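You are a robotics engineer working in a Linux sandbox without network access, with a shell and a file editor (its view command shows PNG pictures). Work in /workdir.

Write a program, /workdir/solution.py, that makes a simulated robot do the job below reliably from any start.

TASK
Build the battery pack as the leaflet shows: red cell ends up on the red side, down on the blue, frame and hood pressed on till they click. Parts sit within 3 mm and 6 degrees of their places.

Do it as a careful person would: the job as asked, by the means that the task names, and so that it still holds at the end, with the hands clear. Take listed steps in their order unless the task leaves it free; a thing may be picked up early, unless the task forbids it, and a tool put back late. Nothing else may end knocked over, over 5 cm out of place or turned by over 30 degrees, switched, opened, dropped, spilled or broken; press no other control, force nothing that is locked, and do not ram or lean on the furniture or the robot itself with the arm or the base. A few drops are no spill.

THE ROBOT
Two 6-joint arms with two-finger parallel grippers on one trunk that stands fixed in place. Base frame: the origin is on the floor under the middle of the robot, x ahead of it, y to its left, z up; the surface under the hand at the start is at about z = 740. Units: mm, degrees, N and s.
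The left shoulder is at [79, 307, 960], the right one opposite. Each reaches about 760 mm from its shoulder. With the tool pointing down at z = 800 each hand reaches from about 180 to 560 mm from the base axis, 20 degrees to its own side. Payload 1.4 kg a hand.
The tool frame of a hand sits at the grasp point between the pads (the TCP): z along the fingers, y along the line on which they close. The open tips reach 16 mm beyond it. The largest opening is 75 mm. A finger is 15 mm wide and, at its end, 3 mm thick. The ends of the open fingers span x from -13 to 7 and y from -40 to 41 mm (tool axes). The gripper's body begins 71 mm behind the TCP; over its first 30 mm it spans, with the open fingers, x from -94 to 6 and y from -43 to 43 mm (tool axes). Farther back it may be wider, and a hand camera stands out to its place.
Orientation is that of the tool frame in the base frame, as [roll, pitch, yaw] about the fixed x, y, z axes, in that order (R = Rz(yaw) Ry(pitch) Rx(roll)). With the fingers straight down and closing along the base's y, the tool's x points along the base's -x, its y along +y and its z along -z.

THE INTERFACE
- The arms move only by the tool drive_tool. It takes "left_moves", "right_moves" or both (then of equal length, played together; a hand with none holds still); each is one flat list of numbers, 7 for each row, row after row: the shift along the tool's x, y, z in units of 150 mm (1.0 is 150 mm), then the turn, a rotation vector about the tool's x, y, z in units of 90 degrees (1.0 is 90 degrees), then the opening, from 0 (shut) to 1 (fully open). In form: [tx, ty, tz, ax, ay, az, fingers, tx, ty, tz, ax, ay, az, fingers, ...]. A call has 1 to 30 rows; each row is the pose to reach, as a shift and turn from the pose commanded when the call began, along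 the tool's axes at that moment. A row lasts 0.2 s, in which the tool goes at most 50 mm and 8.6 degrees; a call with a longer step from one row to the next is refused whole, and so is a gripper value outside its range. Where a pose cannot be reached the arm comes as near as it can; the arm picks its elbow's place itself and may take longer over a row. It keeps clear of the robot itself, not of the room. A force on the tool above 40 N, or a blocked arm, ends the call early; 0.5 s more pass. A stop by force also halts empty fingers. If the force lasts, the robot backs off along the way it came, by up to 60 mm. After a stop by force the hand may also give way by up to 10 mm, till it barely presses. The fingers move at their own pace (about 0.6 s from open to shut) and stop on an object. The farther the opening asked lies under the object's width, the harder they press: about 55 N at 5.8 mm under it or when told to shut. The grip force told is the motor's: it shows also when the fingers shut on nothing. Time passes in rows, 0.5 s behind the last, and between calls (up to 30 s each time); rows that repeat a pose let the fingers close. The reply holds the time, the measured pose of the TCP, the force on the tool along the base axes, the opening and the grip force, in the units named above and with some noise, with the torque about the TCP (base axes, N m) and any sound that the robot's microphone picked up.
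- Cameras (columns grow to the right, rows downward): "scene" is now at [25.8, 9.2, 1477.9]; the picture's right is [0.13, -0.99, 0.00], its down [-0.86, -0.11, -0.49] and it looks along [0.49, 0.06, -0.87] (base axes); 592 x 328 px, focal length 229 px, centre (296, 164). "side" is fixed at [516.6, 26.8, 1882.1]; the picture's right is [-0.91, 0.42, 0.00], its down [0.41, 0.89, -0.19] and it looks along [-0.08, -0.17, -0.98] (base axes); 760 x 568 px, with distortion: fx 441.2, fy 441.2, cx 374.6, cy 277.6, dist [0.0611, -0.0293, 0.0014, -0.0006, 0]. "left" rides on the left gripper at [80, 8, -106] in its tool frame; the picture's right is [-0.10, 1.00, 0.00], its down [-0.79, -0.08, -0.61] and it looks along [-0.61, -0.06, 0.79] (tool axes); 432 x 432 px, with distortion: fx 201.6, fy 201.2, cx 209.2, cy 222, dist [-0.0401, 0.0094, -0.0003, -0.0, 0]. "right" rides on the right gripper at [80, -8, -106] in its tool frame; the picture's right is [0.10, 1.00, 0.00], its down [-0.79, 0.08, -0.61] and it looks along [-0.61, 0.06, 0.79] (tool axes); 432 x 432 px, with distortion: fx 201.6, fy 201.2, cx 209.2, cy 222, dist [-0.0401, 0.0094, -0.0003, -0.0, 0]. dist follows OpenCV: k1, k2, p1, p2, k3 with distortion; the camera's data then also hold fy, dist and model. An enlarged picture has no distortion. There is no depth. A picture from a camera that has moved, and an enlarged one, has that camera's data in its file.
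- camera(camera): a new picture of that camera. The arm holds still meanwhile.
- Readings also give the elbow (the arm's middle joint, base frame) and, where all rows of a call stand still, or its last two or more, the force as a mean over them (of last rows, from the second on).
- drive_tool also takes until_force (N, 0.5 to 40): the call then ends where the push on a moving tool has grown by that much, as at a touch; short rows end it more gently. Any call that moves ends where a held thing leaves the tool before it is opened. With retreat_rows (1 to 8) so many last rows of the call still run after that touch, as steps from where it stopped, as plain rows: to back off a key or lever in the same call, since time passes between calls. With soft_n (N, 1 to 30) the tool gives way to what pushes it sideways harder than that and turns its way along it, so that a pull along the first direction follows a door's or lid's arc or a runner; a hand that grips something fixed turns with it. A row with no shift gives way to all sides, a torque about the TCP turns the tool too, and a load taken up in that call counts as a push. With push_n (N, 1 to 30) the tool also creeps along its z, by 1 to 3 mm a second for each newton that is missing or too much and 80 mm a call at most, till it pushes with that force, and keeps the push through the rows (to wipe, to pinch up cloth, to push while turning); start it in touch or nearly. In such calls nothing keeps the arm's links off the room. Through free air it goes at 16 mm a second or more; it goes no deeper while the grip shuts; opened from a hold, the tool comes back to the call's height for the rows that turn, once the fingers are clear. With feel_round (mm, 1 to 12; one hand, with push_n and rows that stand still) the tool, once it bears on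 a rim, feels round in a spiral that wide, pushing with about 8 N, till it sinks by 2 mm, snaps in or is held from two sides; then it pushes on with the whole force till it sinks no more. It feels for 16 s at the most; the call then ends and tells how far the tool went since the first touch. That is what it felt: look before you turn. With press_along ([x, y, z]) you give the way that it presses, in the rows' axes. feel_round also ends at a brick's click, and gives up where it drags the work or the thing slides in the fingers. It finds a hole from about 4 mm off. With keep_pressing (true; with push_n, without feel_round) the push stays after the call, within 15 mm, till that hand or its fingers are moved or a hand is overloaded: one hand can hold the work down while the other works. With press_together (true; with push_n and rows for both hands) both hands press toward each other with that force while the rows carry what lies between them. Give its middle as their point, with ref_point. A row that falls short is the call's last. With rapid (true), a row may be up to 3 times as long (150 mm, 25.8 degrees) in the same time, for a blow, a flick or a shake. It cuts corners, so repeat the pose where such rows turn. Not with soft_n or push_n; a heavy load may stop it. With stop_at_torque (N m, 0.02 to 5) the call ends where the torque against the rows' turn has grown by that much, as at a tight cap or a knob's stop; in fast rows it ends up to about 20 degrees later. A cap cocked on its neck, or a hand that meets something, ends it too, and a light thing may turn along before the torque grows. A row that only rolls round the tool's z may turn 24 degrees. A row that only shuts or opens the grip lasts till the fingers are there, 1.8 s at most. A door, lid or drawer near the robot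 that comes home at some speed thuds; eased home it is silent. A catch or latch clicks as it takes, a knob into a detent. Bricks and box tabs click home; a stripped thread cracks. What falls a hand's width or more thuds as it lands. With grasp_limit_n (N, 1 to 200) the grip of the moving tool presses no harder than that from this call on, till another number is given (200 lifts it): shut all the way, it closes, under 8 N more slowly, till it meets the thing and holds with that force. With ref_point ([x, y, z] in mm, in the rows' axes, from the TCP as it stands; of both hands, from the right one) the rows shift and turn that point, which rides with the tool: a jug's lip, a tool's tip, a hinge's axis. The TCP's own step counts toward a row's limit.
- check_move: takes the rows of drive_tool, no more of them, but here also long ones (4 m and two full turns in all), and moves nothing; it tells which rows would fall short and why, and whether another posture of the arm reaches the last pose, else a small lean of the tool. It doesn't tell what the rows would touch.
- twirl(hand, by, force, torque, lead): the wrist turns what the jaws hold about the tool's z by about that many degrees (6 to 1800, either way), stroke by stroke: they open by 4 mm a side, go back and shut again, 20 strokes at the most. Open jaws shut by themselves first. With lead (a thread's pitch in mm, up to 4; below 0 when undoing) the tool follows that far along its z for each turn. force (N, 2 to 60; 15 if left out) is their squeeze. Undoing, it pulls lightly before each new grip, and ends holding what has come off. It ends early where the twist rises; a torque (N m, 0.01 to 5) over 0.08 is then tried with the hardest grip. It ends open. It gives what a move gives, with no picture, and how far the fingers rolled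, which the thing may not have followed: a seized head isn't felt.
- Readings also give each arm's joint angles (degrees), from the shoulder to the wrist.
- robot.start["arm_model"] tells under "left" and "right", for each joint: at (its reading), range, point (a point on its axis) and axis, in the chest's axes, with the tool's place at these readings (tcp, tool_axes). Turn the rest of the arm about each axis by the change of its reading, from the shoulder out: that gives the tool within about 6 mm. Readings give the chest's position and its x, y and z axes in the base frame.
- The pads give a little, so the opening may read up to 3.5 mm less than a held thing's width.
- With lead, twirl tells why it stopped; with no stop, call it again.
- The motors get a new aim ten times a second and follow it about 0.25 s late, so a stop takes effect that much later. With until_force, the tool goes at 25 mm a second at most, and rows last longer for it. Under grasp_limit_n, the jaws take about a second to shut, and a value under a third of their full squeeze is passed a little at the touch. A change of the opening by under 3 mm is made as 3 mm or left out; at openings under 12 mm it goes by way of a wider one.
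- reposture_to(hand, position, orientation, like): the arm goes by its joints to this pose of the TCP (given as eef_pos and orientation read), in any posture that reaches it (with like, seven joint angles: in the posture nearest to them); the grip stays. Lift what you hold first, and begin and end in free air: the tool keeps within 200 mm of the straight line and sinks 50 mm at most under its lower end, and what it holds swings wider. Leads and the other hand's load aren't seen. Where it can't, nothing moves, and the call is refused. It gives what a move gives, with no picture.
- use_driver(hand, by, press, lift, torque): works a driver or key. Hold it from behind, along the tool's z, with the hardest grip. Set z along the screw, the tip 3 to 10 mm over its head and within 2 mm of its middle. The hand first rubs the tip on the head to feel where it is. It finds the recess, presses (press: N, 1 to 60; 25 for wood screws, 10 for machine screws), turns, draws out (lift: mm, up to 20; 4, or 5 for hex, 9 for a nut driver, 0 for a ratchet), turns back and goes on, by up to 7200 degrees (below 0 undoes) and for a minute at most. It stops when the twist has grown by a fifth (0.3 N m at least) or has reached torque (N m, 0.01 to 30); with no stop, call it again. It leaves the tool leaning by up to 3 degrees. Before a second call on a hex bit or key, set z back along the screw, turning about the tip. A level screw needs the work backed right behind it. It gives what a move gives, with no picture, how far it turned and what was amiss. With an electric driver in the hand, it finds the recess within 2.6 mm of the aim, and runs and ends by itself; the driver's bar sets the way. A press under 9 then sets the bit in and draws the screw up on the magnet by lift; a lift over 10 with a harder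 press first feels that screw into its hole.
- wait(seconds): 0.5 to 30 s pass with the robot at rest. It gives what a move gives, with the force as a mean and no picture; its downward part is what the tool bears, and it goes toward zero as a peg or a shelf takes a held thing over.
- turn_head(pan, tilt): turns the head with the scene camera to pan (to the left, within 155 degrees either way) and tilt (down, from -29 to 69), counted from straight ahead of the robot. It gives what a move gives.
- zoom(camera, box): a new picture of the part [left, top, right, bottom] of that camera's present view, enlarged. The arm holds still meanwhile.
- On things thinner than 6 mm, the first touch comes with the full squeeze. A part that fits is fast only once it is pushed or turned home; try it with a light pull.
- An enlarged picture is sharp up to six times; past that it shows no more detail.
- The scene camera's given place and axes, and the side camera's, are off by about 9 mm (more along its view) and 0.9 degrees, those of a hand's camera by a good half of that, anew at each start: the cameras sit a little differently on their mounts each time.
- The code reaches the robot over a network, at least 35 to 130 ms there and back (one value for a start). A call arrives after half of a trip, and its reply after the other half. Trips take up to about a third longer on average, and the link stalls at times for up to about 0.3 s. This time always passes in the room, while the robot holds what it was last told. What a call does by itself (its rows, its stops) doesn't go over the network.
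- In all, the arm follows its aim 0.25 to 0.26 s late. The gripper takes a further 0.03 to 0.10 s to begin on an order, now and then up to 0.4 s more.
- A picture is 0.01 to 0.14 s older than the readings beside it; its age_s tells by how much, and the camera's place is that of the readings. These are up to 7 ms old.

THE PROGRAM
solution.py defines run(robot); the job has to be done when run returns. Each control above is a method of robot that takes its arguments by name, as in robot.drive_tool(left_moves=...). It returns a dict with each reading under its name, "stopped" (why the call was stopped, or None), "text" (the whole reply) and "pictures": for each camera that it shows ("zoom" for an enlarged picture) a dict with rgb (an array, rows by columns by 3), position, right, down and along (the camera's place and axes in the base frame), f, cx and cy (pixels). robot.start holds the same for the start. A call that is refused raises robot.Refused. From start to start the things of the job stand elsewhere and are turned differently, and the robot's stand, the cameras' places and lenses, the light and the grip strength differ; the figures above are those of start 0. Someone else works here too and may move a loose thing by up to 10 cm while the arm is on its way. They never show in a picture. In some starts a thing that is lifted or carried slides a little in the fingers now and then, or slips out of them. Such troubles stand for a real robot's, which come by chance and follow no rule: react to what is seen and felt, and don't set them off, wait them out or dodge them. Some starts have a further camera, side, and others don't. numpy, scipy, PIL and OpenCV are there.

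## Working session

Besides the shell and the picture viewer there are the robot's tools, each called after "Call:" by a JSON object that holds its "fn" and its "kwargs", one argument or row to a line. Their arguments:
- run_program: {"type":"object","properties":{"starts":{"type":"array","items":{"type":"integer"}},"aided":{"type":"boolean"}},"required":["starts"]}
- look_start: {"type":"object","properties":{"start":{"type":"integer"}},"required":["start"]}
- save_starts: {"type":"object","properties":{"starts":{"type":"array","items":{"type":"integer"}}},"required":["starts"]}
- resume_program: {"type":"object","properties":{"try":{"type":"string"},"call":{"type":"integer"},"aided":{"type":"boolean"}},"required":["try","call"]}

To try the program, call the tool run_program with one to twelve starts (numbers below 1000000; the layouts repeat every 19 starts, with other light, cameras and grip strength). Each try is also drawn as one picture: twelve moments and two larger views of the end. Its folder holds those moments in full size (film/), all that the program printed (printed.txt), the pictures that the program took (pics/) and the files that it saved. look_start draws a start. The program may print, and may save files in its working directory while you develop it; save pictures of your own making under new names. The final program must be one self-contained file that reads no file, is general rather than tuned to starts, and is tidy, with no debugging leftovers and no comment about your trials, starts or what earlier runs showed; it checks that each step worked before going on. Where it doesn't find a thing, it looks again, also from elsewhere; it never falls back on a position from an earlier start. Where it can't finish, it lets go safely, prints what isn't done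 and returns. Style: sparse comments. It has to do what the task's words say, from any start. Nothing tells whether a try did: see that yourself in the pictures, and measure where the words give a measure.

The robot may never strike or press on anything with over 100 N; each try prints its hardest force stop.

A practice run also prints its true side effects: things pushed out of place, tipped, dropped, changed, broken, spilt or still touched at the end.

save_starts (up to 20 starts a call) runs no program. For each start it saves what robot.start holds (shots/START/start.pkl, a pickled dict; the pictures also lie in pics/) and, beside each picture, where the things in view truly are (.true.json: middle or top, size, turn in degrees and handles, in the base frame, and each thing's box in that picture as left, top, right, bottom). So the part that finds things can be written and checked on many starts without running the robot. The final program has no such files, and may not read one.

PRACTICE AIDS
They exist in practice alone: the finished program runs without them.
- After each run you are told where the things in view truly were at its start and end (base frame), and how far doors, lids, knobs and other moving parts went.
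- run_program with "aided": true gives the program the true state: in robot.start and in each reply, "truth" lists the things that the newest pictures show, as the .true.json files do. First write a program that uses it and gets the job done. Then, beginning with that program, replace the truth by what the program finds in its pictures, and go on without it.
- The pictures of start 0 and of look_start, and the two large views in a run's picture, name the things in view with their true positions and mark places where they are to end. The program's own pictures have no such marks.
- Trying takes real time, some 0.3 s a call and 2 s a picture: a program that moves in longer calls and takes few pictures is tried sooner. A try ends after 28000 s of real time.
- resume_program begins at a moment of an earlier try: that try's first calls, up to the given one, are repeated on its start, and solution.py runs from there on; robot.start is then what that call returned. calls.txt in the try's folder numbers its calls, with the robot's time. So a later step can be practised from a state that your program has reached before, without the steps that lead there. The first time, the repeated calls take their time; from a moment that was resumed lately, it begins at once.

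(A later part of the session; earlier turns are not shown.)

```bash
cd /workdir && cat parts.py && cat plan.py
```

```text
from vis import *  #dev

# Part frames: x across, y along, z up from the underside. The pack's frame lies on the bench, blue side at +x.
POCKETS = [(x, y) for x in (-13, 13) for y in (-26, 0, 26)]
PINS = [(x, y) for x in (-13, 13) for y in (-44, 44)]
STUD = 24.
CELLS, BARS, FLAT = ('plus', 'minus'), ('red', 'blue'), ('frame', 'red', 'blue', 'board')


def circle(x, y, r, zs, n=12):
    return np.array([(x + r * np.cos(a), y + r * np.sin(a), z) for z in zs for a in np.arange(n) * 2 * np.pi / n])


def border(x, y, z):
    return np.r_[grid((-x, x), np.linspace(-y, y, 9), z), grid(np.linspace(-x, x, 5), (-y, y), z)]


def base_shape():
    s = Shape()
    s.box(-54.1, 54.1, -84.2, 84.2, 0, 10, 't', 6)
    s.box(-34.9, -28.5, -56, 56, 14.2, 33.8)
    s.box(28.5, 34.9, -56, 56, 14.2, 33.8, 'tv')
    s.box(-28.5, 28.5, -55, 55, 10, 33, '')
    s.box(-28.4, 28.4, -50, 50, 33.8, 43.7, 'tv')
    for x, y in POCKETS:
        s.ring(x, y, 43.7, 10.9, 18)
    for k in (-1, 1):
        s.rod(0, 13 * k, 5, 43.7, 71)
        s.ring(0, 13 * k, 72, 4.4, 10)
        s.line((-43.5, 64.5 * k, 19.5), (43.5, 64.5 * k, 19.5), 6)
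        s.box(-43.5, 43.5, 57 * k, 64.5 * k, 10, 19.5, '')
        for j in (-1, 1):
            s.box(36 * k, 43.5 * k, 16 * j, 64.5 * j, 10, 19.5, '')
            s.box(39 * k, 49 * k, 69 * j, 79 * j, 10, 14, '')
            s.line((43.5 * k, 16 * j, 19.5), (43.5 * k, 64.5 * j, 19.5), 6)
    s.paint('black', .5, grid(range(-24, 25, 8), range(-45, 46, 9), 44))
    s.paint('red', .5, grid((-34, -31), range(-52, 53, 8), 33.8))
    s.paint('red', -.3, border(47, 70, 12))
    return s


def cell_shape(red_up):
    s = Shape()
    red, plain, way = (70, 0, 1) if red_up else (0, 70, -1)
    s.rod(0, 0, 10.55, 1, 69)
    for z, r, n in ((.1, 9.9, 24), (0, 8.7, 16), (55.7, 10.55, 28), (63.9, 10.55, 28), (69.9, 9.8, 24), (70, 4.6, 10)):
        s.ring(0, 0, plain + way * z, r, n)
    body, cap = circle(0, 0, 8, plain + way * np.arange(12, 48, 5)), circle(0, 0, 9, [red - 3 * way])
    s.paint('green', .7 if red_up else 1., body, body * (1, 1, 0) / 8)
    s.paint('green', -.2, circle(0, 0, 5, [plain]), (0, 0, -way))
    s.paint('red', -.7, circle(0, 0, 7.5, [plain]), (0, 0, -way))
    if red_up:
        s.paint('red', .3, cap, cap * (1, 1, 0) / 9)
        s.paint('red', .2, circle(0, 0, 7.5, [red]))
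    return s


def lying_cell_colours():
    s, sides = Shape(), np.array([(-.77, -.64, 0), (-1, 0, 0), (-.77, .64, 0)])
    for colour, weight, zs in (('green', .5, range(4, 53, 6)), ('white', .2, (58, 61)), ('red', .3, (66, 68))):
        s.paint(colour, weight, [10.3 * side + (0, 0, z) for z in zs for side in sides], np.tile(sides, (len(zs), 1)))
    s.paint('green', -.25, grid(0, (-19, 19), range(4, 70, 9)), (-1, 0, 0))
    return s


def frame_shape():
    s = Shape()
    s.box(-28.5, 28.5, -50, 50, 0, 12)
    for x, y in POCKETS:
        s.ring(x, y, 12, 12.3, 20)
    for x, y in PINS:
        s.rod(x, y, 2, 12, 18)
        s.ring(x, y, 19, 1.2, 6)
    s.paint('white', 1, np.r_[border(26, 47, 12), grid(0, (-40, -13, 13, 40), 12)])
    s.paint('white', -.5, border(39, 60, 6))
    s.paint('white', -.5, [(x, y, 6) for x, y in POCKETS])
    return s


def bar_shape(colour, r):
    s = Shape()
    s.box(-10, 10, -49.5, 49.5, 0, 8)
    s.rect(-4.1, 4.1, -35.6, 35.6, 8)
    for y in (-44, 44):
        s.ring(0, y, 8, 2.9, 10)
    s.rod(0, STUD, r, 8, 26.5)
    s.ring(0, STUD, 28, r - 1.5, 14)
    s.ring(0, STUD, 26.5, r, 14)
    s.paint(colour, 1, border(7.5, 47, 8))
    s.paint(colour, -.7, border(18, 58, 4))
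    s.paint('yellow', .15, [(0, STUD, z) for z in (16, 20, 24, 28)])
    return s


def fallen_bar_colours(colour, up):
    s, ys = Shape(), np.linspace(-46, 46, 11)
    s.paint(colour, .9, np.r_[grid(10 * up, ys, 4), grid(6.5 * up, ys, (0, 8))], (up, 0, 0))
    s.paint(colour, -.7, np.r_[grid(0, ys, (-15, 23)), grid(5 * up, (-58, 58), 4)], (up, 0, 0))
    s.paint('yellow', .25, grid(2 * up, STUD, (18, 22, 26)), (up, 0, 0))
    return s


def board_shape():
    s = Shape()
    s.box(-24, 24, -36, 36, 0, 3)
    s.box(-10.9, 10.9, -6.8, 6.8, 3, 18.8, gap=2)
    s.rect(-8, 8, -4, 4, 18.8, 2)
    for x, y, r, colour in ((-13, STUD, 7.5, 'red'), (13, -STUD, 6, 'blue')):
        s.ring(x, y, 3, r, 16)
        s.ring(x, y, 3, r + 2.9, 20)
        s.paint(colour, .2, circle(x, y, r + 1.5, [3]))
    s.paint('green', .7, border(22, 34, 3))
    s.paint('green', -.6, border(30, 42, 2))
    s.paint('white', .1, border(9.5, 5.5, 18.8))
    return s


def handle_shape():
    s = Shape()
    s.box(-5.3, 5.3, -21.8, 21.8, 83, 99, gap=2)
    return s


def hood_shape():
    s = handle_shape()
    s.box(-32.5, 32.5, -54, 54, 0, 83, gap=3)
    for k in (-1, 1):
        s.paint('clear', .4, grid(31 * k, np.linspace(-50, 50, 7), np.linspace(4, 79, 5)), (k, 0, 0))
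        s.paint('clear', .2, grid(np.linspace(-29, 29, 5), 52 * k, np.linspace(4, 79, 5)), (0, k, 0))
    s.paint('black', .2, grid(0, range(-16, 17, 4), 98))
    s.paint('black', -.2, grid(0, range(-16, 17, 4), -15), (0, 0, -1))
    return s


def holder_shape():
    s = Shape()
    s.box(-50, 50, -75, 75, 0, 22, gap=4)
    s.paint('yellow', 1, np.r_[border(47, 72, 22), border(8, 65, 22)])
    s.paint('yellow', -.7, border(66, 90, 11))
    return s


def finger_section(z):
    """Back edge (x) and thickness of a finger at this z of the tool."""
    return np.interp(z, (-60, -18.7, 16), (-72, -36.8, -5.2)), np.interp(z, (-60, -31.7, -11.4, 16), (25, 15.8, 7.5, 2.9))


def finger_outline(width):
    s = Shape()
    flank = [(5.4, 3.06, 14.5), (5.6, 7.48, -11.35), (5.8, 15.78, -31.66)]
    inner = [(4.2, 3.95, -36.66), (7.1, .18, 3.34), (5.3, 0, 16), (-5.2, 0, 16), (-17.2, 0, 3.34), (-36.8, 1.25, -18.66)]
    for k in (-1, 1):
        for chain, gap in ((flank, 2), (inner, 2.5), ([(5.3, 0, 16), (5.3, 2, 16)], .4)):
            chain = (np.array(chain) + (0, width / 2, 0)) * (1, k, 1)
            for a, b in zip(chain, chain[1:]):
                s.line(a, b, gap)
    return s


def gripper_shape(width, whole=False):
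    s = Shape()
    s.box(-94, 8, -60, 60, -100, -58, '')
    if whole:
        s.box(-90, 2, -46, 46, -260, -100, '')
        s.box(0, 105, -28, 28, -128, -84, '')
    levels = (16.5, 12, 7, 1, -6, -13, -21, -30, -40, -50, -60)
    for z1, z0 in zip(levels, levels[1:]):
        back, thick = finger_section(z0)
        for k in (-1, 1):
            s.box(back, 7, k * width / 2, k * (width / 2 + thick), z0, z1, '')
    return s


SHAPES = dict(base=base_shape(), plus=cell_shape(True), minus=cell_shape(False), frame=frame_shape(),
              red=bar_shape('red', 6), blue=bar_shape('blue', 4.5), board=board_shape(), hood=hood_shape(),
              holder=holder_shape())
HANDLE = handle_shape()
NAMES = dict(plus='cell with its red end up', minus='cell with its red end down', frame='frame', red='red bus bar',
             blue='blue bus bar', board='circuit board', hood='hood')
SEATS = ([('minus', shift(13, y, 14)) for y in (0, -26, 26)] + [('plus', shift(-13, y, 14)) for y in (0, -26, 26)] +
         [('frame', shift(0, 0, 72)), ('blue', pose(rz(180), (13, 0, 84))), ('red', shift(-13, 0, 84)),
          ('board', shift(0, 0, 92)), ('hood', shift(0, 0, 34))])
UPRIGHT, CELL_LYING, HOOD_LYING = pose(), pose(ry(90), (-35, 0, 10.5)), pose(ry(90), (-41.5, 0, 32.5))
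HOOD_ON_END, BAR_FALLEN = pose(rx(90), (0, 41.5, 54)), {up: pose(ry(-90 * up), (4 * up, 0, 10)) for up in (-1, 1)}


def symmetries(kind):
    return np.array([pose(rz(a)) for a in range(0, 360, 10 if kind in CELLS else 180 if kind in ('frame', 'hood') else 360)])


class Thing:
    def __init__(self, kind, T, shape=None):
        self.kind, self.T, self.shape = kind, T, shape or SHAPES[kind]
        self.rough = T  # where the head camera saw it; None once a hand camera has
        self.middle = np.mean(self.shape.bounds(), 0)

    @property
    def centre(self):
        return apply(self.T, self.middle)

    def is_like(self, other):
        return self.kind == other.kind and norm(self.centre - other.centre) < 15 and self.T[:3, 2] @ other.T[:3, 2] > .9

    def reversed(self):
        """The same cell, taken for one of the other row."""
        return Thing(CELLS[self.kind == CELLS[0]], self.T @ pose(rx(180), (0, 0, 70)))
from survey import *  #dev

PAD = np.array([(7, 0, 3.3), (5.7, 0, 16.4), (-5.4, 0, 16.4), (-17.2, 0, 3.3)])
# Heights of a part's underside over the bench: clear of the pack, meeting its guides, let go.
HEIGHTS = dict(plus=(92, 43.7, 31), minus=(92, 43.7, 31), frame=(98, 84, 79), red=(104, 91, 84), blue=(104, 91, 84),
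               board=(122, 112, 96), hood=(122, 84, 40))
LIFT = 45.
TOW_PAD = (-2, 0, 10)


def pinch(x, y, lowest, azimuth, tilt, level=6):
    """Tool pose whose pads reach down to lowest and, level mm above that, are centred on x, y."""
    corners = PAD @ tool(0, tilt).T
    z = corners[:, 2] - corners[:, 2].min() - level
    cuts = [corners[i - 1, 0] + (corners[i, 0] - corners[i - 1, 0]) * z[i - 1] / (z[i - 1] - z[i])
            for i in range(4) if z[i - 1] * z[i] <= 0]
    return pose(rz(azimuth), (x, y, lowest)) @ pose(tool(0, tilt), (-np.mean(cuts), 0, -corners[:, 2].min()))


class Hand:
    """Spheres that fill the gripper, its camera and the wrist."""

    def __init__(self, camera=pose(ry(-37.7) @ rz(90), (80, 0, -106))):
        rows = [(*p, 5.5, 0, 1) for p in apply(camera, grid((-6, 6), (-6, 6), (-18, 6)))]
        rows += [(*apply(camera, (0, 0, -6)), 12, 0, 1), (45, camera[1, 3], -106, 12, 0, 1)]
        for z in (14.6, 10, 5, -2, -10, -20, -32, -45, -58):
            back, thick = finger_section(z)
            r = thick / 2
            for x in np.linspace(back + r, 6 - r, 2 + int((6 - back) / (thick + 6))):
                rows += [(x, k * r, z, r + max(0, -z) * .06, k, 8 if z > -5 else 2) for k in (-1, 1)]
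        rows += [(x, y, z, 21, 0, 1) for x, y, z in grid((-78, -44, -10), (-28, 0, 28), (-76, -96))]
        rows += [(-44, 0, -130, 40, 0, 1), (-44, 0, -166, 45, 0, 1)]
        rows = np.array(rows, float)
        self.centres, self.radii, self.sides, self.gains = rows[:, :3], rows[:, 3], rows[:, 4], rows[:, 5]

    def spheres(self, Ts, widths):
        local = self.centres + np.multiply.outer(np.multiply.outer(widths, self.sides) / 2, (0, 1, 0))
        return local @ Ts[:, :3, :3].transpose(0, 2, 1) + Ts[:, None, :3, 3]


def hood_walls():
    s = Shape()
    for k in (-1, 1):
        s.box(-32.5, 32.5, 51.5 * k, 54 * k, 0, 83, '')
    s.box(-32.5, 32.5, -54, 54, 80.5, 83, '')
    return s


def robot_stand():
    s = Shape()
    s.box(-200, 195, -450, 450, 850, 905, '')
    s.rod(0, 0, 124, 0, 1600)
    for y in (-300, 300):
        s.rod(60, y, 70, 880, 1005)
    return Thing('wall', pose(), s)


def tows():
    """Grips of a nearly level hand on a lying hood, one finger over the other: on its upper wall or on its handle."""
    rows = []
    for roll, a, _ in grid((-90, 90), range(-90, 91, 10), 0):
        spots = [((-30, y, 63.7), a, 80, 2.5, 26, 3) for y in (-25, 0, 25) if abs(a) < 75]
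        spots += [((55.5, 14 * np.sign(a), 32.5), a + 180, 72, 10.6, 30, 6 + (80 - abs(a)) / 10)]
        for spot, azimuth, tilt, width, gap, cost in spots:
            R = tool(azimuth, tilt, roll)
            rows.append((inv(HOOD_LYING) @ pose(R, spot - R @ TOW_PAD), width, gap, cost, False))
    return rows


def tow_entry(T, gap):
    """The shift that takes the fingers of a tow grip clear of the hood, as seen from above."""
    hand = Hand()
    fingers = hand.spheres(T[None], [gap])[0]
    for out in range(0, 60, 2):
        entry = -20 * T[:3, 2] + (0, 0, out if T[2, 3] > 42 else -out)
        if (SHAPES['hood'].distance((fingers + entry) * (0, 1, 1)) - hand.radii)[hand.sides != 0].min() > 7:
            break
    return entry


def drooped(T):
    """A tow grip once the hood hangs in it, its walls flat on the pads."""
    axis = np.cross(T[:3, 1], (np.sign(T[0, 1]), 0, 0))
    pad = apply(T, TOW_PAD)
    return shift(*pad) @ twist(np.r_[0, 0, 0, axis / DEG]) @ shift(*-pad) @ T


class Grips:
    """The ways to hold one kind of part. Those not marked final only serve to move it about the bench."""

    def __init__(self, kind):
        rows, tilts = [], range(-28, 60, 4)
        if kind in CELLS:
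            rows = [(pinch(0, 0, 54, 0, t), 21, 38, abs(t - 40) / 12, True) for t in range(-40, 72, 4)]
            lying = inv(CELL_LYING)
            rows += [(lying @ pinch(x, 0, 3.5, a, t, 7), 21, 38, 4, False) for x in (0, 22) for a in (0, 180) for t in tilts[::2]]
            rows += [(lying @ pinch(0, 0, 4, 90, 20, 6.5), 70, 75, 9, False)]
        elif kind in ('red', 'blue'):
            width = 12 if kind == 'red' else 9
            rows = [(pinch(0, STUD, 11, a, t), width, 28, 0, True) for a in range(0, 360, 10) for t in tilts]
            rows += [(pinch(0, y, 2, a, t, 3.5), 20, 38, 4 + 8 * (abs(y) > 45), False) for y in (-47, -43, -5, 43, 47) for a in (90, 270)
                     for t in [*range(-28, 44, 4), *range(44, 61, 2)]]
        elif kind == 'board':
            rows = [(pinch(0, 0, 6, a, t), 13.6, 25, 0, a == 0) for a in (0, 180) for t in range(-28, 60, 2)]
            rows += [(pinch(0, 0, 6, a, t), 21.8, 36, 0, False) for a in (90, 270) for t in tilts]
        elif kind == 'frame':
            rows = [(pinch(x, 44, 13.5, a, t, 3.5), 4, 14, 0, True) for x in (-13, 13) for a in range(0, 360, 15) for t in tilts]
            rows += [(pinch(0, y, 2, 90, t), 57, 74, abs(y) / 20, False) for y in (-38, 0) for t in tilts]
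        elif kind == 'hood':
            rows = [(pinch(0, 0, z, 0, t, 5), 44, 60, z - 85.5, t > 0) for t in range(-62, 104, 3) for z in (85.5, 89)]
            rows += [(pinch(0, 0, 86, 90, t, 5), 10.6, 28, 6, False) for t in range(-60, 104, 8)]
        towing = tows() if kind == 'hood' else []
        self.T, self.width, self.gap, self.cost, self.final = (np.array(column) for column in zip(*rows, *towing))
        self.tow = np.arange(len(self.T)) >= len(rows)
        self.entry = np.array([(0, 0, 7 * (kind == 'hood'))] * len(rows) + [tow_entry(row[0], row[2]) for row in towing], float)
        hand = Hand()
        P = hand.spheres(self.T, self.gap)
        room = np.where(hand.gains < 8, SHAPES[kind].distance(P), 99)
        room = np.where(np.outer(self.tow, hand.sides != 0), hood_walls().distance(P) - 2, room - 8 * self.tow[:, None])
        self.cost = np.where((room - hand.radii).min(1) > 0, self.cost, np.inf)


GRIPS = {kind: Grips(kind) for kind in NAMES}


class Hop:
    """One carry: the arm takes a part at source by grip number index and sets it down at target."""

    def __init__(self, arm, kind, index, source, target, final, cost):
        self.arm, self.source, self.target, self.final, self.cost = arm, source, target, final, cost
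        grips = GRIPS[kind]
        self.grip, self.width, self.gap = grips.T[index], grips.width[index], grips.gap[index]
        self.entry, self.tow = grips.entry[index], grips.tow[index]


class Planner:
    """Knows what stands where, and finds grips and ways that keep clear of it."""

    def __init__(self):
        self.arms, self.walls, self.hands, self.loose, self.placed = [], [], [], [], []
        self.base, self.bench, self.stand, self.daring = None, None, robot_stand(), 0

    def obstacles(self, skip=None):
        return ([(t, 0) for t in [self.base] + self.placed if t is not skip] + [(t, 6) for t in self.walls + self.hands] +
                [(t, 3 if t.rough is None else 6) for t in self.loose if t is not skip])

    def room(self, P, radii, gains, skip=None):
        """Least gap between each set of spheres and the bench with all that is on it."""
        least = ((P[..., 2] - TABLE - radii) * gains).min(-1)
        close, gaps = P[..., 0] < 300, np.full(P.shape[:-1], 200.)
        gaps[close] = self.stand.shape.distance(P[close])
        least = np.minimum(least, (gaps - radii - 6).min(-1))
        for thing, margin in self.obstacles(skip):
            near = norm(P - thing.centre) < norm(np.ptp(thing.shape.bounds(), axis=0)) / 2 + radii + 52
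            gaps = np.full(near.shape, 200.)
            gaps[near] = thing.shape.distance(apply(inv(thing.T), P[near]))
            least = np.minimum(least, ((gaps - radii - margin) * (1 if margin else gains)).min(-1))
        return least

    def clearance(self, arm, Ts, widths, skip=None, gains=True):
        P = np.concatenate([arm.hand.spheres(Ts, widths), links(arm.foot, ik(arm.foot, Ts)[0])], 1)
        gains = np.r_[arm.hand.gains, np.ones(len(LINK_RADII))] if gains else 1
        return self.room(P, np.r_[arm.hand.radii, LINK_RADII], gains, skip)

    @staticmethod
    def crowding(room):
        return np.where(room > 0, 20 / (np.clip(room, 0, 20) + 2), np.inf)

    def strain(self, arm, Ts, lift):
        """What it costs the arm to stand at each pose and to rise from it; infinite where it can't."""
        cost = 0
        for up in (0, lift):
            q, room = arm.reach(shift(0, 0, up) @ Ts)
            cost = np.maximum(cost, np.where(room > 6 - self.daring, 40 / np.maximum(room - 3, 1), np.inf) +
                              (q[..., 4] / 45) ** 2 + (q[..., 5] / 110) ** 4)
        for T in arm.shunned:
            cost = cost + 6 * (norm(Ts[..., :3, 3] - T[:3, 3]) < 70) * ((Ts[..., :3, :3] * T[:3, :3]).sum((-1, -2)) > 2.9)
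        return cost

    def costs(self, arm, kind, poses, lift, skip=None, subset=True, check=True, gap=None):
        """Cost of each grip at each pose."""
        grips = GRIPS[kind]
        index = np.flatnonzero(subset & np.isfinite(grips.cost))
        Ts, tow = poses[:, None] @ grips.T[index], grips.tow[index]
        inward = (Ts[..., :2, 2] * (Ts[..., :2, 3] - arm.foot[:2])).sum(-1) < 250
        slant = np.where(tow, 1 + poses[:, None, 2, 0] + inward, np.abs(Ts[..., 2, 1]))
        level, cost = slant < .2, np.full(slant.shape, np.inf)
        stops = [Ts]
        if kind == 'hood':
            stops.append(Ts.copy())
            stops[1][..., :3, 3] += grips.entry[index] @ poses[:, :3, :3].transpose(0, 2, 1)
        cost[level] = np.max([self.strain(arm, stop[level], lift) for stop in stops], 0) + 10 * slant[level]
        ok = np.isfinite(cost)
        if check and ok.any():
            widths = np.broadcast_to((grips.gap if gap is None else grips.width + gap)[index], ok.shape)[ok]
            room = np.min([self.clearance(arm, shift(0, 0, up) @ stop[ok], widths, skip) for up in (0, lift) for stop in stops], 0)
            cost[ok] += self.crowding(room)
        out = np.full((len(poses), len(grips.T)), np.inf)
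        out[:, index] = cost
        return out

    def takes(self, thing, T):
        """For each arm and grip: the cost of taking the thing at T, and the equivalent pose that gives it."""
        poses = T @ symmetries(thing.kind)
        cost = np.array([self.costs(arm, thing.kind, poses, LIFT, thing) for arm in self.arms]) + GRIPS[thing.kind].cost
        return cost.min(1), poses[cost.argmin(1)]

    def seatings(self, thing, seat):
        """For each arm and grip: the cost of seating the thing, and its pose when it is let go."""
        hover, _, release = HEIGHTS[thing.kind]
        poses, extra = self.base.T @ shift(0, 0, release - seat[2, 3]) @ seat @ symmetries(thing.kind), 0
        if thing.kind == 'board':
            poses, extra = np.array([poses[0] @ pose(ry(-a)) for a in (0, 4, 8)]), np.array([[0], [3], [8]])
        cost = np.array([self.costs(arm, thing.kind, poses, hover - release, thing, GRIPS[thing.kind].final, gap=8)
                         for arm in self.arms]) + extra
        return cost.min(1), poses[cost.argmin(1)]

    def on_bench(self, points):
        return all(cv2.pointPolygonTest(self.bench, (float(x), float(y)), False) > 0 for x, y, _ in points)

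    def free_spots(self, thing, radius):
        spots = grid(range(250, 600, 25), range(-500, 501, 25), TABLE + 11)
        around = spots[:, None] + circle(0, 0, radius + 40, [0], 8)
        on_bench = np.array([self.on_bench(ring) for ring in around])
        room = np.min([other.shape.distance(apply(inv(other.T), spots)) for other, _ in self.obstacles(thing)], 0)
        spots, room = spots[on_bench & (room > radius + 22)], room[on_bench & (room > radius + 22)]
        chosen = []
        for spot in spots[np.argsort(-room)]:
            if all(norm(spot - other) > 45 for other in chosen):
                chosen.append(spot)
        return np.array(chosen).reshape(-1, 3)[:, :2]

    def rests(self, thing):
        """Poses in which the thing could be set down on free parts of the bench."""
        kind, radius = thing.kind, norm(np.ptp(thing.shape.bounds(), axis=0)[:2]) / 2
        if kind in CELLS:
            upright = spread_out(self.free_spots(thing, 20), [0], UPRIGHT)
            lying = spread_out(self.free_spots(thing, 38)[:30], range(0, 360, 30), CELL_LYING)
            return np.r_[upright, lying] if lean(thing.T) > 30 else upright
        spots = self.free_spots(thing, radius + 15 * (kind == 'hood'))
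        upright = spread_out(spots, range(0, 360 // len(symmetries(kind)), 15), UPRIGHT)
        return np.r_[upright, spread_out(spots, range(0, 360, 15), HOOD_LYING)] if kind == 'hood' else upright

    def at_rests(self, thing, rests, known, check=False):
        """For each rest: the least total cost over the known arms and grips, with that arm, grip and pose."""
        turns = symmetries(thing.kind)
        poses = (rests[:, None] @ turns).reshape(-1, 4, 4)
        if len(poses) > 800:
            halves = (self.at_rests(thing, half, known, check) for half in np.array_split(rests, 2))
            return [np.concatenate(column) for column in zip(*halves)]
        total = []
        for arm, cost in zip(self.arms, known):
            subset = np.zeros(len(cost), bool)
            usable = np.flatnonzero(np.isfinite(cost))
            subset[usable[np.argsort(cost[usable])[:120]][::1 + min(len(usable), 120) // 41]] = True
            total.append(self.costs(arm, thing.kind, poses, LIFT, thing, subset, check).astype(np.float32)
                         .reshape(len(rests), len(turns), -1) + cost.astype(np.float32))
        total = np.stack(total, 1)
        arm, turn, index = np.unravel_index(total.reshape(len(rests), -1).argmin(1), total.shape[1:])
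        return total.min((1, 2, 3)), arm, index, rests @ turns[turn]

    def plan(self, thing, seat, depth=2):
        """The first carry of the cheapest way to bring the thing to its seat, or None."""
        return self.plan_from(thing, thing.T, self.seatings(thing, seat), None, depth)

    def plan_from(self, thing, T, seatings, rests, depth):
        (take, sources), (put, targets), best = self.takes(thing, T), seatings, None
        if np.isinf(take).all() or np.isinf(put).all():
            return None
        a, i = np.unravel_index((take + put).argmin(), take.shape)
        if np.isfinite(take[a, i] + put[a, i]):
            best = Hop(self.arms[a], thing.kind, i, sources[a, i], targets[a, i], True, take[a, i] + put[a, i])
        if depth == 0 or best and best.cost < take.min() + put.min() + 14:
            return best
        rests = self.rests(thing) if rests is None else rests
        if not len(rests):
            return best
        first = self.at_rests(thing, rests, take)[0] + norm(rests[:, :2, 3] - T[:2, 3]) / 300
        total = first + self.at_rests(thing, rests, put)[0]
        for chosen in np.split(np.argsort(total)[:150], (10, 40)):
            chosen = chosen[np.isfinite(total[chosen])]
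            if len(chosen):
                down, arms, indices, poses = self.at_rests(thing, rests[chosen], take, True)
                cost = down + self.at_rests(thing, rests[chosen], put, True)[0] + 10
                k = cost.argmin()
                if cost[k] < (best.cost if best else np.inf):
                    return Hop(self.arms[arms[k]], thing.kind, indices[k], sources[arms[k], indices[k]], poses[k], False, cost[k])
        if best or depth == 1:
            return best
        reachable = np.flatnonzero(np.isfinite(first))
        for k in reachable[np.argsort(first[reachable])][::max(1, len(reachable) // 40)][:12]:
            down, (a,), (i,), (target,) = self.at_rests(thing, rests[[k]], take, True)
            onward = np.isfinite(down[0]) and self.plan_from(thing, target, seatings, rests, 1)
            if onward:
                return Hop(self.arms[a], thing.kind, i, sources[a, i], target, False, down[0] + onward.cost + 10)
        return None

    def way_down(self, arm):
        """A pose on the bench at which the arm can put down what it holds; failing that, where it took it."""
        thing = arm.held
        poses = (self.rests(thing)[:, None] @ symmetries(thing.kind)).reshape(-1, 4, 4)
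        for arm.hold in () if arm.hop.tow else (arm.hold, arm.hop.grip):
            Ts = poses @ arm.hold
            cost = self.strain(arm, Ts, LIFT) + 5 * np.abs(Ts[:, 2, 1]) + norm(poses[:, :2, 3] - (430, 130 * arm.side)) / 60
            cost += 30 * (poses[:, 2, 2] < .5) * (thing.kind in CELLS)
            for k in np.argsort(cost)[:min(300, np.isfinite(cost).sum())]:
                if self.clearance(arm, Ts[[k]], np.array([arm.width + 14]), thing)[0] > 3:
                    return poses[k]
        return arm.hop.source

    def fingertips(self, thing, spot, azimuths, width):
        """The arm and pose that best set both fingertips down about a spot, with the cost of it."""
        tilts = np.tile(np.arange(0, 72, 2), len(azimuths))
        Ts = np.array([pinch(*spot, a, t, .1) for a, t in zip(np.repeat(azimuths, 36), tilts)])
        best = (np.inf, None, None)
        for arm in self.arms:
            cost = self.strain(arm, Ts, 25) + tilts / 8
            ok = np.isfinite(cost)
            if ok.any():
                room = self.clearance(arm, shift(0, 0, 2) @ Ts[ok], np.full(ok.sum(), width), thing)
                cost[ok] += self.crowding(room)
            best = min(best, (cost.min() + norm(arm.tcp[:3, 3] - spot) / 100, arm, Ts[cost.argmin()]), key=lambda c: c[0])
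        return best

    def overlook(self, arm, point, swing=0, tilt=15, roll=0):
        """A pose from which the arm's camera looks down at a point from the robot's side, or None."""
        choices = grid((40, 30, 22, 52, 70, 90, 110), range(230, 480, 20), (0, -20, 20))
        Ts = np.array([pose(R, point - rz(azimuth) @ ry(rise) @ (distance, 0, 0) - R @ arm.mount[:3, 3])
                       for rise, distance, more in choices for azimuth in [arm.azimuth(point) + swing + more]
                       for R in [tool(azimuth, tilt - max(rise - 45, 0), roll)]])
        cost = self.strain(arm, Ts, 0) + np.abs(choices - (40, 230, 0)) @ (.4, .02, .2)
        return self.roomy(arm, Ts, cost, 35)

    def roomy(self, arm, Ts, cost, room):
        """The cheapest of these poses that leaves so much room around the open hand, or None."""
        ok = np.isfinite(cost)
        if ok.any():
            cost[ok] += np.where(self.clearance(arm, Ts[ok], np.full(ok.sum(), 75.), gains=False) > room, 0, np.inf)
        return Ts[cost.argmin()] if np.isfinite(cost.min()) else None

    def vantage(self, arm, point):
        """A pose from which this arm's camera watches a point of the pack from its own side."""
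        choices = grid(range(25, 90, 10), range(270, 480, 30), range(0, 50, 8))
        Ts = np.array([pose(R, point - rz(-arm.side * azimuth) @ ry(62 - tilt * .7) @ (distance, 0, 0) - R @ arm.mount[:3, 3])
                       for azimuth, distance, tilt in choices for R in [tool(-arm.side * azimuth, tilt)]])
        cost = self.strain(arm, Ts, 0) + choices[:, 1] / 25 + np.abs(choices[:, 0] - 70) / 12 + np.abs(choices[:, 2] - 34) / 6
        return self.roomy(arm, Ts, cost, 45)

    def path(self, arm, goal):
        """Postures that lead the arm and its load through free air to the goal."""
        start, width = arm.tcp, max(arm.width, arm.opening)
        load = np.zeros((0, 3))
        if arm.held:
            lo, hi = arm.held.shape.bounds()
            load = grid(*(np.linspace(a, b, 2 + int((b - a) / 22)) for a, b in zip(lo, hi)))
            load = apply(inv(arm.hold), load[arm.held.shape.distance(load) < 5])

        def raised(T, up, back):
            inward = arm.foot[:2] - T[:2, 3]
            return shift(*inward * back / norm(inward), up) @ T

        def sweep(*corners):
            qs = np.array([ik(arm.foot, T)[0] for T in corners])
            legs = [np.linspace(a, b, 2 + int(np.abs(b - a).max() / 1.5)) for a, b in zip(qs, qs[1:])]
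            return np.vstack([leg[1:] for leg in legs])
        steps = ((0, 0), (25, 0), (55, 5), (55, 45), (100, 40), (150, 90), (200, 160))
        ways = [(raised(start, *a), raised(goal, *b)) for _, a, b in
                sorted((sum(a) + sum(b), a, b) for a in steps for b in steps)]
        home = fk(arm.foot, np.array([0, -5, 85, 55, 0, 0.]))
        ways += [(a, home, b) for a, b in ways[::4]]
        best = (-np.inf, None)
        for way in ways:
            if min(arm.reach(T)[1] for T in way) < min(3, arm.reach(start)[1]):
                continue
            qs = sweep(start, *way, goal)
            Ts = np.array([start] + [fk(arm.foot, q) for q in qs])
            room = self.clearance(arm, Ts, np.full(len(Ts), width), arm.held, False)
            if len(load):
                room = np.minimum(room, self.room(load @ Ts[:, :3, :3].transpose(0, 2, 1) + Ts[:, None, :3, 3], 0, 1, arm.held))
            need = np.minimum(room[0] + .3 * norm(Ts[:, :3, 3] - start[:3, 3]), room[-1] + .3 * norm(Ts[:, :3, 3] - goal[:3, 3]))
            spare = (room - np.minimum(need - 1, 20)).min()
            if spare >= 0:
                return qs
            best = max(best, (spare, qs), key=lambda c: c[0])
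        return best[1]
```

```bash
cd /workdir && cat job.py
```

```text
from eyes import *  #dev

WITHIN = dict(plus=1.1, minus=1.1, frame=.9, red=.7, blue=.7, board=.9, hood=.8)
# Where the fingertips press on a part: height over its underside, and their opening.
PRESSES = dict(plus=(70, 6), minus=(70, 6), frame=(12, 23), red=(8, 70), blue=(8, 70), board=(18.8, 3), hood=(83, 60))
SNAPPING = ('frame', 'hood')
PATIENCE = 14


def force_drop(job, hop, seat):  #dev
    arm, rng = hop.arm, np.random.default_rng(int(abs(job.base.T[0, 3] * 1000)) + len(job.todo))  #dev
    goal = (job.base.T @ shift(0, 0, HEIGHTS[arm.held.kind][0] - HEIGHTS[arm.held.kind][2]) @ inv(job.base.T) if hop.final else shift(0, 0, LIFT)) @ hop.target @ arm.hold  #dev
    path = job.path(arm, goal); k = max(2, int(len(path) * rng.uniform(*DROPAT)))  #dev
    qs = path[:k] - arm.offset; step = max(1, len(qs) // 8); arm.sweep(path[:max(1, k - 3 * step)])  #dev
    log('FORCED DROP at', arm.tcp[:3, 3])  #dev
    arm.drive(list(qs[max(1, k - 3 * step)::step]) + [qs[-1]] * 2, arm.width + 9); arm.width = 0  #dev
    raise Trouble('forced drop')  #dev
class Job(Workplace):
    def __init__(self, robot):
        super().__init__(robot)
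        self.heard = 0

    def servo(self, arm, goal, point, look, within, height, turn, tries=4):
        """Look and correct till the tool's point stands within so many mm of its place in goal()."""
        for attempt in range(tries + 1):
            look()
            error = apply(goal(), point()) - apply(arm.tcp, point())
            twisted = norm(untwist(inv(arm.tcp) @ goal())[3:])
            log('   servo', error, twisted)  #dev
            if norm(error[:2]) < within * (1 + .1 * attempt) and abs(error[2]) < 1.3 * height and twisted < 1.7 * turn:
                return
            if attempt >= 2 and norm(error) > 8:
                raise Trouble('something is in the way of the %s hand' % arm.name)
            if attempt < tries:
                arm.nudge(goal(), point(), height, turn)

    def check_hold(self, arm):
        if not any(self.observe(arm, [arm.held], doubt)[0] for doubt in (6, 16)) and arm.hop.final:
            raise Trouble('the %s does not sit in the fingers' % NAMES[arm.held.kind])

    def gone(self, thing):
        if thing.rough is not None:
            self.refuted.append(Thing(thing.kind, thing.rough))
            self.refuted += [self.refuted[-1].reversed()] if thing.kind in CELLS else []
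        return Trouble('the %s is not where it was' % NAMES[thing.kind])

    def inspect(self, arm, thing):
        """Look at a thing on the bench from some way off; tells whether that could be done."""
        T = self.overlook(arm, thing.centre)
        if T is not None:
            self.travel(arm, T, 75)
            if thing.kind == 'hood':
                self.find_handle(arm, thing)
            if not self.observe(arm, [thing], 18)[0]:
                raise self.gone(thing)
        return T is not None

    def take(self, thing, hop):
        arm = hop.arm
        log('TAKE', thing.kind, arm.name, 'final' if hop.final else 'tow' if hop.tow else 'stage', 'q', ik(arm.foot, hop.source @ hop.grip)[0], 'cost', hop.cost, now)  #dev
        turn = inv(thing.T) @ hop.source
        inspected = thing.kind == 'hood' and thing.rough is None

        def goal(up, out=1):
            return shift(0, 0, up) @ thing.T @ turn @ shift(*hop.entry * out) @ hop.grip

        def look(doubt=3):
            if not any(self.observe(arm, [thing], within)[0] for within in (doubt, 2 * doubt + 3)):
                if not inspected or doubt > 9 and arm.has_in_view(thing):
                    raise self.gone(thing)
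        self.travel(arm, goal(LIFT), hop.gap)
        look(12 if inspected else 18)
        for up in (22, 0) if hop.entry.any() else (22,):
            arm.glide(goal(up), 6)
            self.servo(arm, lambda: goal(up), lambda: PAD[1], look, 2, 3, 1.5)
        arm.hop = hop
        arm.glide(goal(0, 0), 4)
        self.servo(arm, lambda: goal(0, 0), lambda: PAD[1], lambda: self.observe(arm, [thing], 3),
                   1.4, .7 if thing.kind == 'frame' else 1.3, 1.2)
        thing.T = hop.source = thing.T @ turn
        arm.hold = inv(thing.T) @ arm.tcp
        arm.set_fingers(0)
        log('  gripped', arm.width, hop.width)  #dev
        if not -min(4, hop.width * .45) < arm.width - hop.width + 1 < 4 + 2 * hop.tow:
            raise Trouble('the fingers missed the %s' % NAMES[thing.kind])
        arm.held, arm.hold, arm.gripped = thing, drooped(arm.hold) if hop.tow else inv(thing.T) @ arm.tcp, arm.width
        self.forget(HOLD, (2, 2, 2, 2, 3, 2))
        arm.rise(LIFT)
        if not hop.tow:
            self.check_hold(arm)

    def watch(self, arm, height):
        """Bring the arm to where its camera sees the top of the pack; gives the arm, or None."""
        T = self.beside(arm, self.vantage, apply(self.base.T, (0, 0, height)))
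        if T is None:
            return None
        if norm(T[:3, 3] - arm.tcp[:3, 3]) > 40:
            self.move(arm, T, 75)
            log('WATCH', inv(self.base.T) @ arm.tcp @ arm.mount[:, 3], arm.q)  #dev
        return arm if self.observe(arm, [self.base], 14)[0] else None

    def look_at_pack(self, arm, watcher, doubt=3):
        base, held = self.observe(arm, [self.base, arm.held], doubt) if arm.held.kind != 'hood' else (False, False)
        if not held:
            self.check_hold(arm)
        if not (watcher and all(self.observe(watcher, [self.base, arm.held], doubt)) or base):
            if doubt > 14:
                raise Trouble('the base is not seen')
            self.look_at_pack(arm, watcher, 20)

    def let_go(self, arm, opening):
        hop, arm.held, arm.hop = arm.hop, None, None
        arm.set_fingers(opening)
        if hop.entry.any():
            arm.glide(arm.tcp @ shift(*hop.grip[:3, :3].T @ hop.entry), 4, free=False)
        arm.rise(30)

    def set_down(self, arm, target):
        thing = arm.held
        if arm.hop.tow:
            return self.end_tow(arm, target)
        self.travel(arm, shift(0, 0, LIFT) @ target @ arm.hold)
        if arm.hold is not arm.hop.grip:
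            self.observe(arm, [thing], 8)
        arm.glide(shift(0, 0, 8) @ target @ arm.hold, 6)
        arm.glide(shift(0, 0, -3) @ target @ arm.hold, 2, free=False)
        arm.push(1, inv(arm.hold)[:3, 3])
        self.carry_on()
        log('  down', untwist(inv(target) @ thing.T), arm.width)  #dev
        thing.T = shift(*(thing.T - target)[:2, 3], 0) @ target
        self.let_go(arm, arm.hop.gap)
        self.observe(arm, [thing], 10)

    def end_tow(self, arm, target):
        """The hood hangs askew: ease the grip when its low edge touches, and lay it down."""
        T = target @ arm.hop.grip
        low = apply(T @ inv(arm.hold), grid(*arm.held.shape.boxes[-1].T))[:, 2].min()
        self.travel(arm, shift(0, 0, LIFT) @ T)
        arm.glide(shift(0, 0, np.clip(TABLE - low - 4, 0, 30)) @ T, 4, free=False)
        arm.held.T, arm.held = target, None
        arm.set_fingers(arm.width + 6)
        arm.glide(T, 3, free=False)
        self.let_go(arm, arm.hop.gap)

    def engaged(self, arm):
        """Whether the held part has entered the pack's guides. Drawn out again, it might lift the base with it."""
        (_, mouth, release), seat = HEIGHTS[arm.held.kind], self.todo[0][1]
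        place = (inv(self.base.T) @ arm.tcp @ inv(arm.hold))[:3, 3]
        return place[2] < release + min((mouth - release) * .55, 8) and norm(place[:2] - seat[:2, 3]) < 8

    def release(self, arm):
        self.loose.remove(arm.held)
        self.placed.append(arm.held)
        self.let_go(arm, arm.width + 8)

    def insert(self, thing, hop, seat):
        arm, (hover, mouth, release) = hop.arm, HEIGHTS[thing.kind]
        within_pack = inv(self.base.T) @ hop.target
        cell = thing.kind in CELLS
        aside = np.array([np.sign(seat[0, 3]) * 2.5 * cell, 0])

        def goal(z, off):
            return self.base.T @ shift(*off, z - release) @ within_pack @ arm.hold

        def point():
            return inv(arm.hold)[:3, 3]

        def height():
            return apply(inv(self.base.T) @ arm.tcp, point())[2]

        def poised(off):
            return shift(*arm.downhill(point())[0] * -np.clip(height() - mouth, 2.5, 4.5)) @ goal(mouth, off)

        def look(doubt=3):
            self.look_at_pack(arm, watcher, doubt)

        def is_in():
            look()
            log('  inserted', untwist(inv(self.base.T @ within_pack) @ thing.T), arm.force)  #dev
            return self.engaged(arm)
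        log('INSERT', thing.kind, 'q', ik(arm.foot, goal(mouth, aside))[0], now)  #dev
        self.travel(arm, goal(hover, aside))
        self.seating, self.heard = thing, self.clicks()
        watcher = None if cell else self.watch(self.other(arm), mouth)
        look(14)
        last = goal(release, (0, 0))[None]
        if arm.reach(last)[1][0] < 2 or self.clearance(arm, last, np.array([arm.width + 4]), thing, False)[0] < -2.5:
            raise Trouble('the %s has shifted too far in the fingers' % NAMES[thing.kind])
        for z in (hover - 3, mouth + 11) if hover - mouth > 20 else ():
            arm.glide(goal(z, aside), 5, free=z > mouth + 11)
            self.servo(arm, lambda: goal(z, aside), point, look, 1.8, 2.5, .8, 0 if cell and z < hover - 3 else 3)
        for off in ((0, 0), (0, 0), (.7, 0), (-.7, 0), (0, .7), (0, -.7)):
            arm.glide(poised(off), 3)
            self.servo(arm, lambda: poised(off), point, look, WITHIN[thing.kind], 1.2, .6, 7)
            arm.sink(point(), height() - mouth + 3)
            log('  sunk', height() - mouth)  #dev
            if mouth - release > 10:
                arm.glide(goal(release, off), 3, free=False)
            for force in (1, 2.5):
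                if height() > release + 2:
                    arm.push(force, point())
            if is_in():
                self.release(arm)
                return self.settle(watcher or arm)
            arm.glide(goal(mouth + 7, off), 4, free=False)
            look()
        raise Trouble('the %s does not go in' % NAMES[thing.kind])

    def misfit(self, arm, thing, seat):
        """Pose of a part against its seat, or None if it is not seen there."""
        thing.T, most = self.base.T @ seat, HEIGHTS[thing.kind][1] - seat[2, 3] + 2
        view = arm.look(self.frame_points([self.base, thing], 8))
        self.locate(arm, view, self.base, 5)
        seen, quality, _ = self.find(arm, view, thing, 2.5, [[shift(0, 0, z) @ thing.T for z in np.arange(0, most, 2.5)]])
        n = snap('seated', view, [(thing.shape, seen, self.occluders(arm, view, thing))])  #dev
        error = untwist(inv(thing.T) @ view.cam @ seen)
        log('  seated', n, thing.kind, quality, error)  #dev
        return error if quality > .35 else None

    def press(self, thing, proud, forces):
        """Press on a part with the fingertips, with these forces in turn till it clicks; gives the arm that did it."""
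        top, width = PRESSES[thing.kind]
        yaw = np.arctan2(self.base.T[1, 0], self.base.T[0, 0]) / DEG
        swings = range(-60, 61, 10) if thing.kind in CELLS else (0,) if thing.kind in ('red', 'blue') else (-10, 0, 10)
        cost, arm, T = self.fingertips(thing, apply(thing.T, (0, 0, top + proud)), yaw + np.array(swings), width)
        if np.isinf(cost):
            raise Trouble('no hand reaches the %s to press it' % NAMES[thing.kind])
        T = inv(self.base.T) @ T

        def goal(up):
            return self.base.T @ shift(0, 0, up) @ T

        def look(doubt=3):
            self.observe(arm, [self.base], doubt)
        log('PRESS', thing.kind, arm.name, ik(arm.foot, goal(0))[0], now)  #dev
        thing.T = shift(0, 0, proud) @ thing.T
        self.travel(arm, goal(25), width)
        look(8)
        arm.glide(goal(6), 4)
        self.servo(arm, lambda: goal(6), lambda: PAD[1], look, 2, 2.5, 1.5, 3)
        arm.glide(goal(0), 3, free=False)
        for force in forces:
            if self.clicks() == self.heard:
                try:
                    arm.push(force, PAD[1])
                except Trouble:
                    break
        arm.rise(27)
        return arm

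    def clicks(self):
        return sum(arm.clicks for arm in self.arms)

    def settle(self, eye):
        """Press the part that was let go over the pack home where it needs that, and see that it sits."""
        thing, seat = self.seating, self.todo[0][1]
        for attempt in range(5):
            error = self.misfit(eye, thing, seat)
            if error is None:
                break
            if abs(error[2]) < 1.8 and (thing.kind not in SNAPPING or self.clicks() > self.heard or attempt > 2 and error[2] < .8):
                if thing.kind in CELLS or thing.kind == 'frame':
                    self.base.shape = self.base.shape.joined(thing.shape, seat[:3, 3])
                    self.placed.remove(thing)
                self.seating = None
                self.todo.pop(0)
                return
            if attempt == 4:
                break
            forces = (2, 18, 25) if attempt == 0 else (2, 25 + 3.5 * attempt)
            eye = self.press(thing, max(error[2], 0), forces if thing.kind in SNAPPING else (3 + 2 * attempt,))
            if thing.kind not in CELLS:
                eye = self.watch(self.other(eye), HEIGHTS[thing.kind][1]) or self.watch(eye, HEIGHTS[thing.kind][1]) or eye
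        raise Trouble('the %s does not sit in its place' % NAMES[thing.kind])

    def choose(self, kind, seat):
        """The part to fetch next and its first carry."""
        if not any(t.kind == kind for t in self.loose):
            self.search_by_hand(kind)
        things = [t for t in self.loose if t.kind == kind]
        if not things:
            raise Trouble('the %s is not seen' % NAMES[kind])
        for depth, self.daring in ((0, 0), (2, 0), (2, 3.5)):
            hops = [(t, self.plan(t, seat, depth)) for t in things]
            hops = [(t, hop) for t, hop in hops if hop]
            if hops:
                return min(hops, key=lambda c: c[1].cost + 1.5 * c[1].arm.parked)
        return things[0], None

    def step(self):
        """One carry toward the next seat."""
        kind, seat = self.todo[0]
        thing, hop = self.choose(kind, seat)
        if thing.rough is not None and (kind == 'hood' or not hop):
            self.inspect(hop.arm if hop else self.arms[int(thing.T[1, 3] < 0)], thing)
            thing, hop = self.choose(kind, seat)
        if not hop:
            raise Trouble('no grip reaches the %s' % NAMES[kind])
        self.take(thing, hop)
        if DROP.get(kind, 0) > 0 and not hop.tow and len(self.todo) not in DROPPED:  #dev
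            DROP[kind] -= 1; DROPPED.append(len(self.todo)); force_drop(self, hop, seat)  #dev
        if hop.final:
            self.insert(thing, hop, seat)
        else:
            self.set_down(hop.arm, hop.target)
            if hop.tow:
                self.survey()

    def withdraw(self):
        """Lift the hands clear, put down what they hold, and park them."""
        for arm in self.arms:
            if arm.held and arm.width < .5 * arm.gripped:
                self.loose.remove(arm.held)
                self.placed += [arm.held] if self.seating else []
                arm.held = None
            if arm.held and self.seating and self.engaged(arm):
                self.release(arm)
            elif arm.hop and not arm.held:
                self.let_go(arm, arm.hop.gap)
            elif self.base and not arm.parked and arm.tcp[2, 3] < TABLE + 190:
                arm.rise(35)
        for arm in sorted(self.arms, key=lambda each: not each.held):
            if arm.held:
                self.seating = None
                self.set_down(arm, self.way_down(arm))
            self.park(arm)

    def regroup(self):
        """From any state: hands out of the way, and a fresh look at everything."""
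        self.withdraw()
        self.survey()
        if not self.base:
            raise Trouble('the base is not seen')
        for arm in self.arms:
            if not (arm.calibrated and self.sighted):
                self.calibrate(arm)
        if not self.sighted:
            raise Trouble('the hand cameras do not see the base')
        if self.seating:
            kind, eye = self.seating.kind, self.arms[int(self.base.T[1, 3] < 0)]
            if sum(family(t.kind) == family(kind) for t in self.loose) < sum(family(k) == family(kind) for k, _ in self.todo):
                return self.settle(self.watch(eye, HEIGHTS[kind][1]) or eye)
            self.placed.remove(self.seating)
            self.seating = None

    def build(self):
        skipped, self.todo = self.todo[:SKIP], self.todo[SKIP:]  #dev
        if FROM:  #dev
            S = Survey(View(stitch(*pickle.load(open('/workdir/runs/%s/survey0.pkl' % FROM, 'rb')))))  #dev
            self.bench_map = S.bench; self.base, self.walls, self.bench = S.find_base(), S.walls, cv2.convexHull(S.xy[S.bench].astype(np.float32))  #dev
        for kind, seat in skipped:  #dev
            if kind in CELLS or kind == 'frame': self.base.shape = self.base.shape.joined(SHAPES[kind], seat[:3, 3])  #dev
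            else: self.placed.append(Thing(kind, self.base.T @ seat))  #dev
        lost, moves = True, 0
        while self.todo and moves < PATIENCE:
            left = len(self.todo)
            if left <= STOP: break  #dev
            try:
                if lost:
                    self.regroup()
                lost = False
                if len(self.todo) == left:
                    self.step()
            except (Trouble, self.robot.Refused) as trouble:
                log('TROUBLE', trouble, now)  #dev
                lost = True
                for arm in self.arms:
                    arm.shunned += [] if arm.parked else [arm.tcp]
            moves += 1
            if len(self.todo) < left:
                moves, self.refuted = 0, []
                for arm in self.arms:
                    arm.shunned = []
        try:
            self.withdraw()
        except (Trouble, self.robot.Refused) as trouble:
            print('Setback:', trouble)
        log('END', len(self.todo), now, time.time() - T0)  #dev
        print('Not done: ' + ', '.join(NAMES[kind] for kind, _ in self.todo) if self.todo else 'The pack is built.')


def run(robot):
    Job(robot).build()
```

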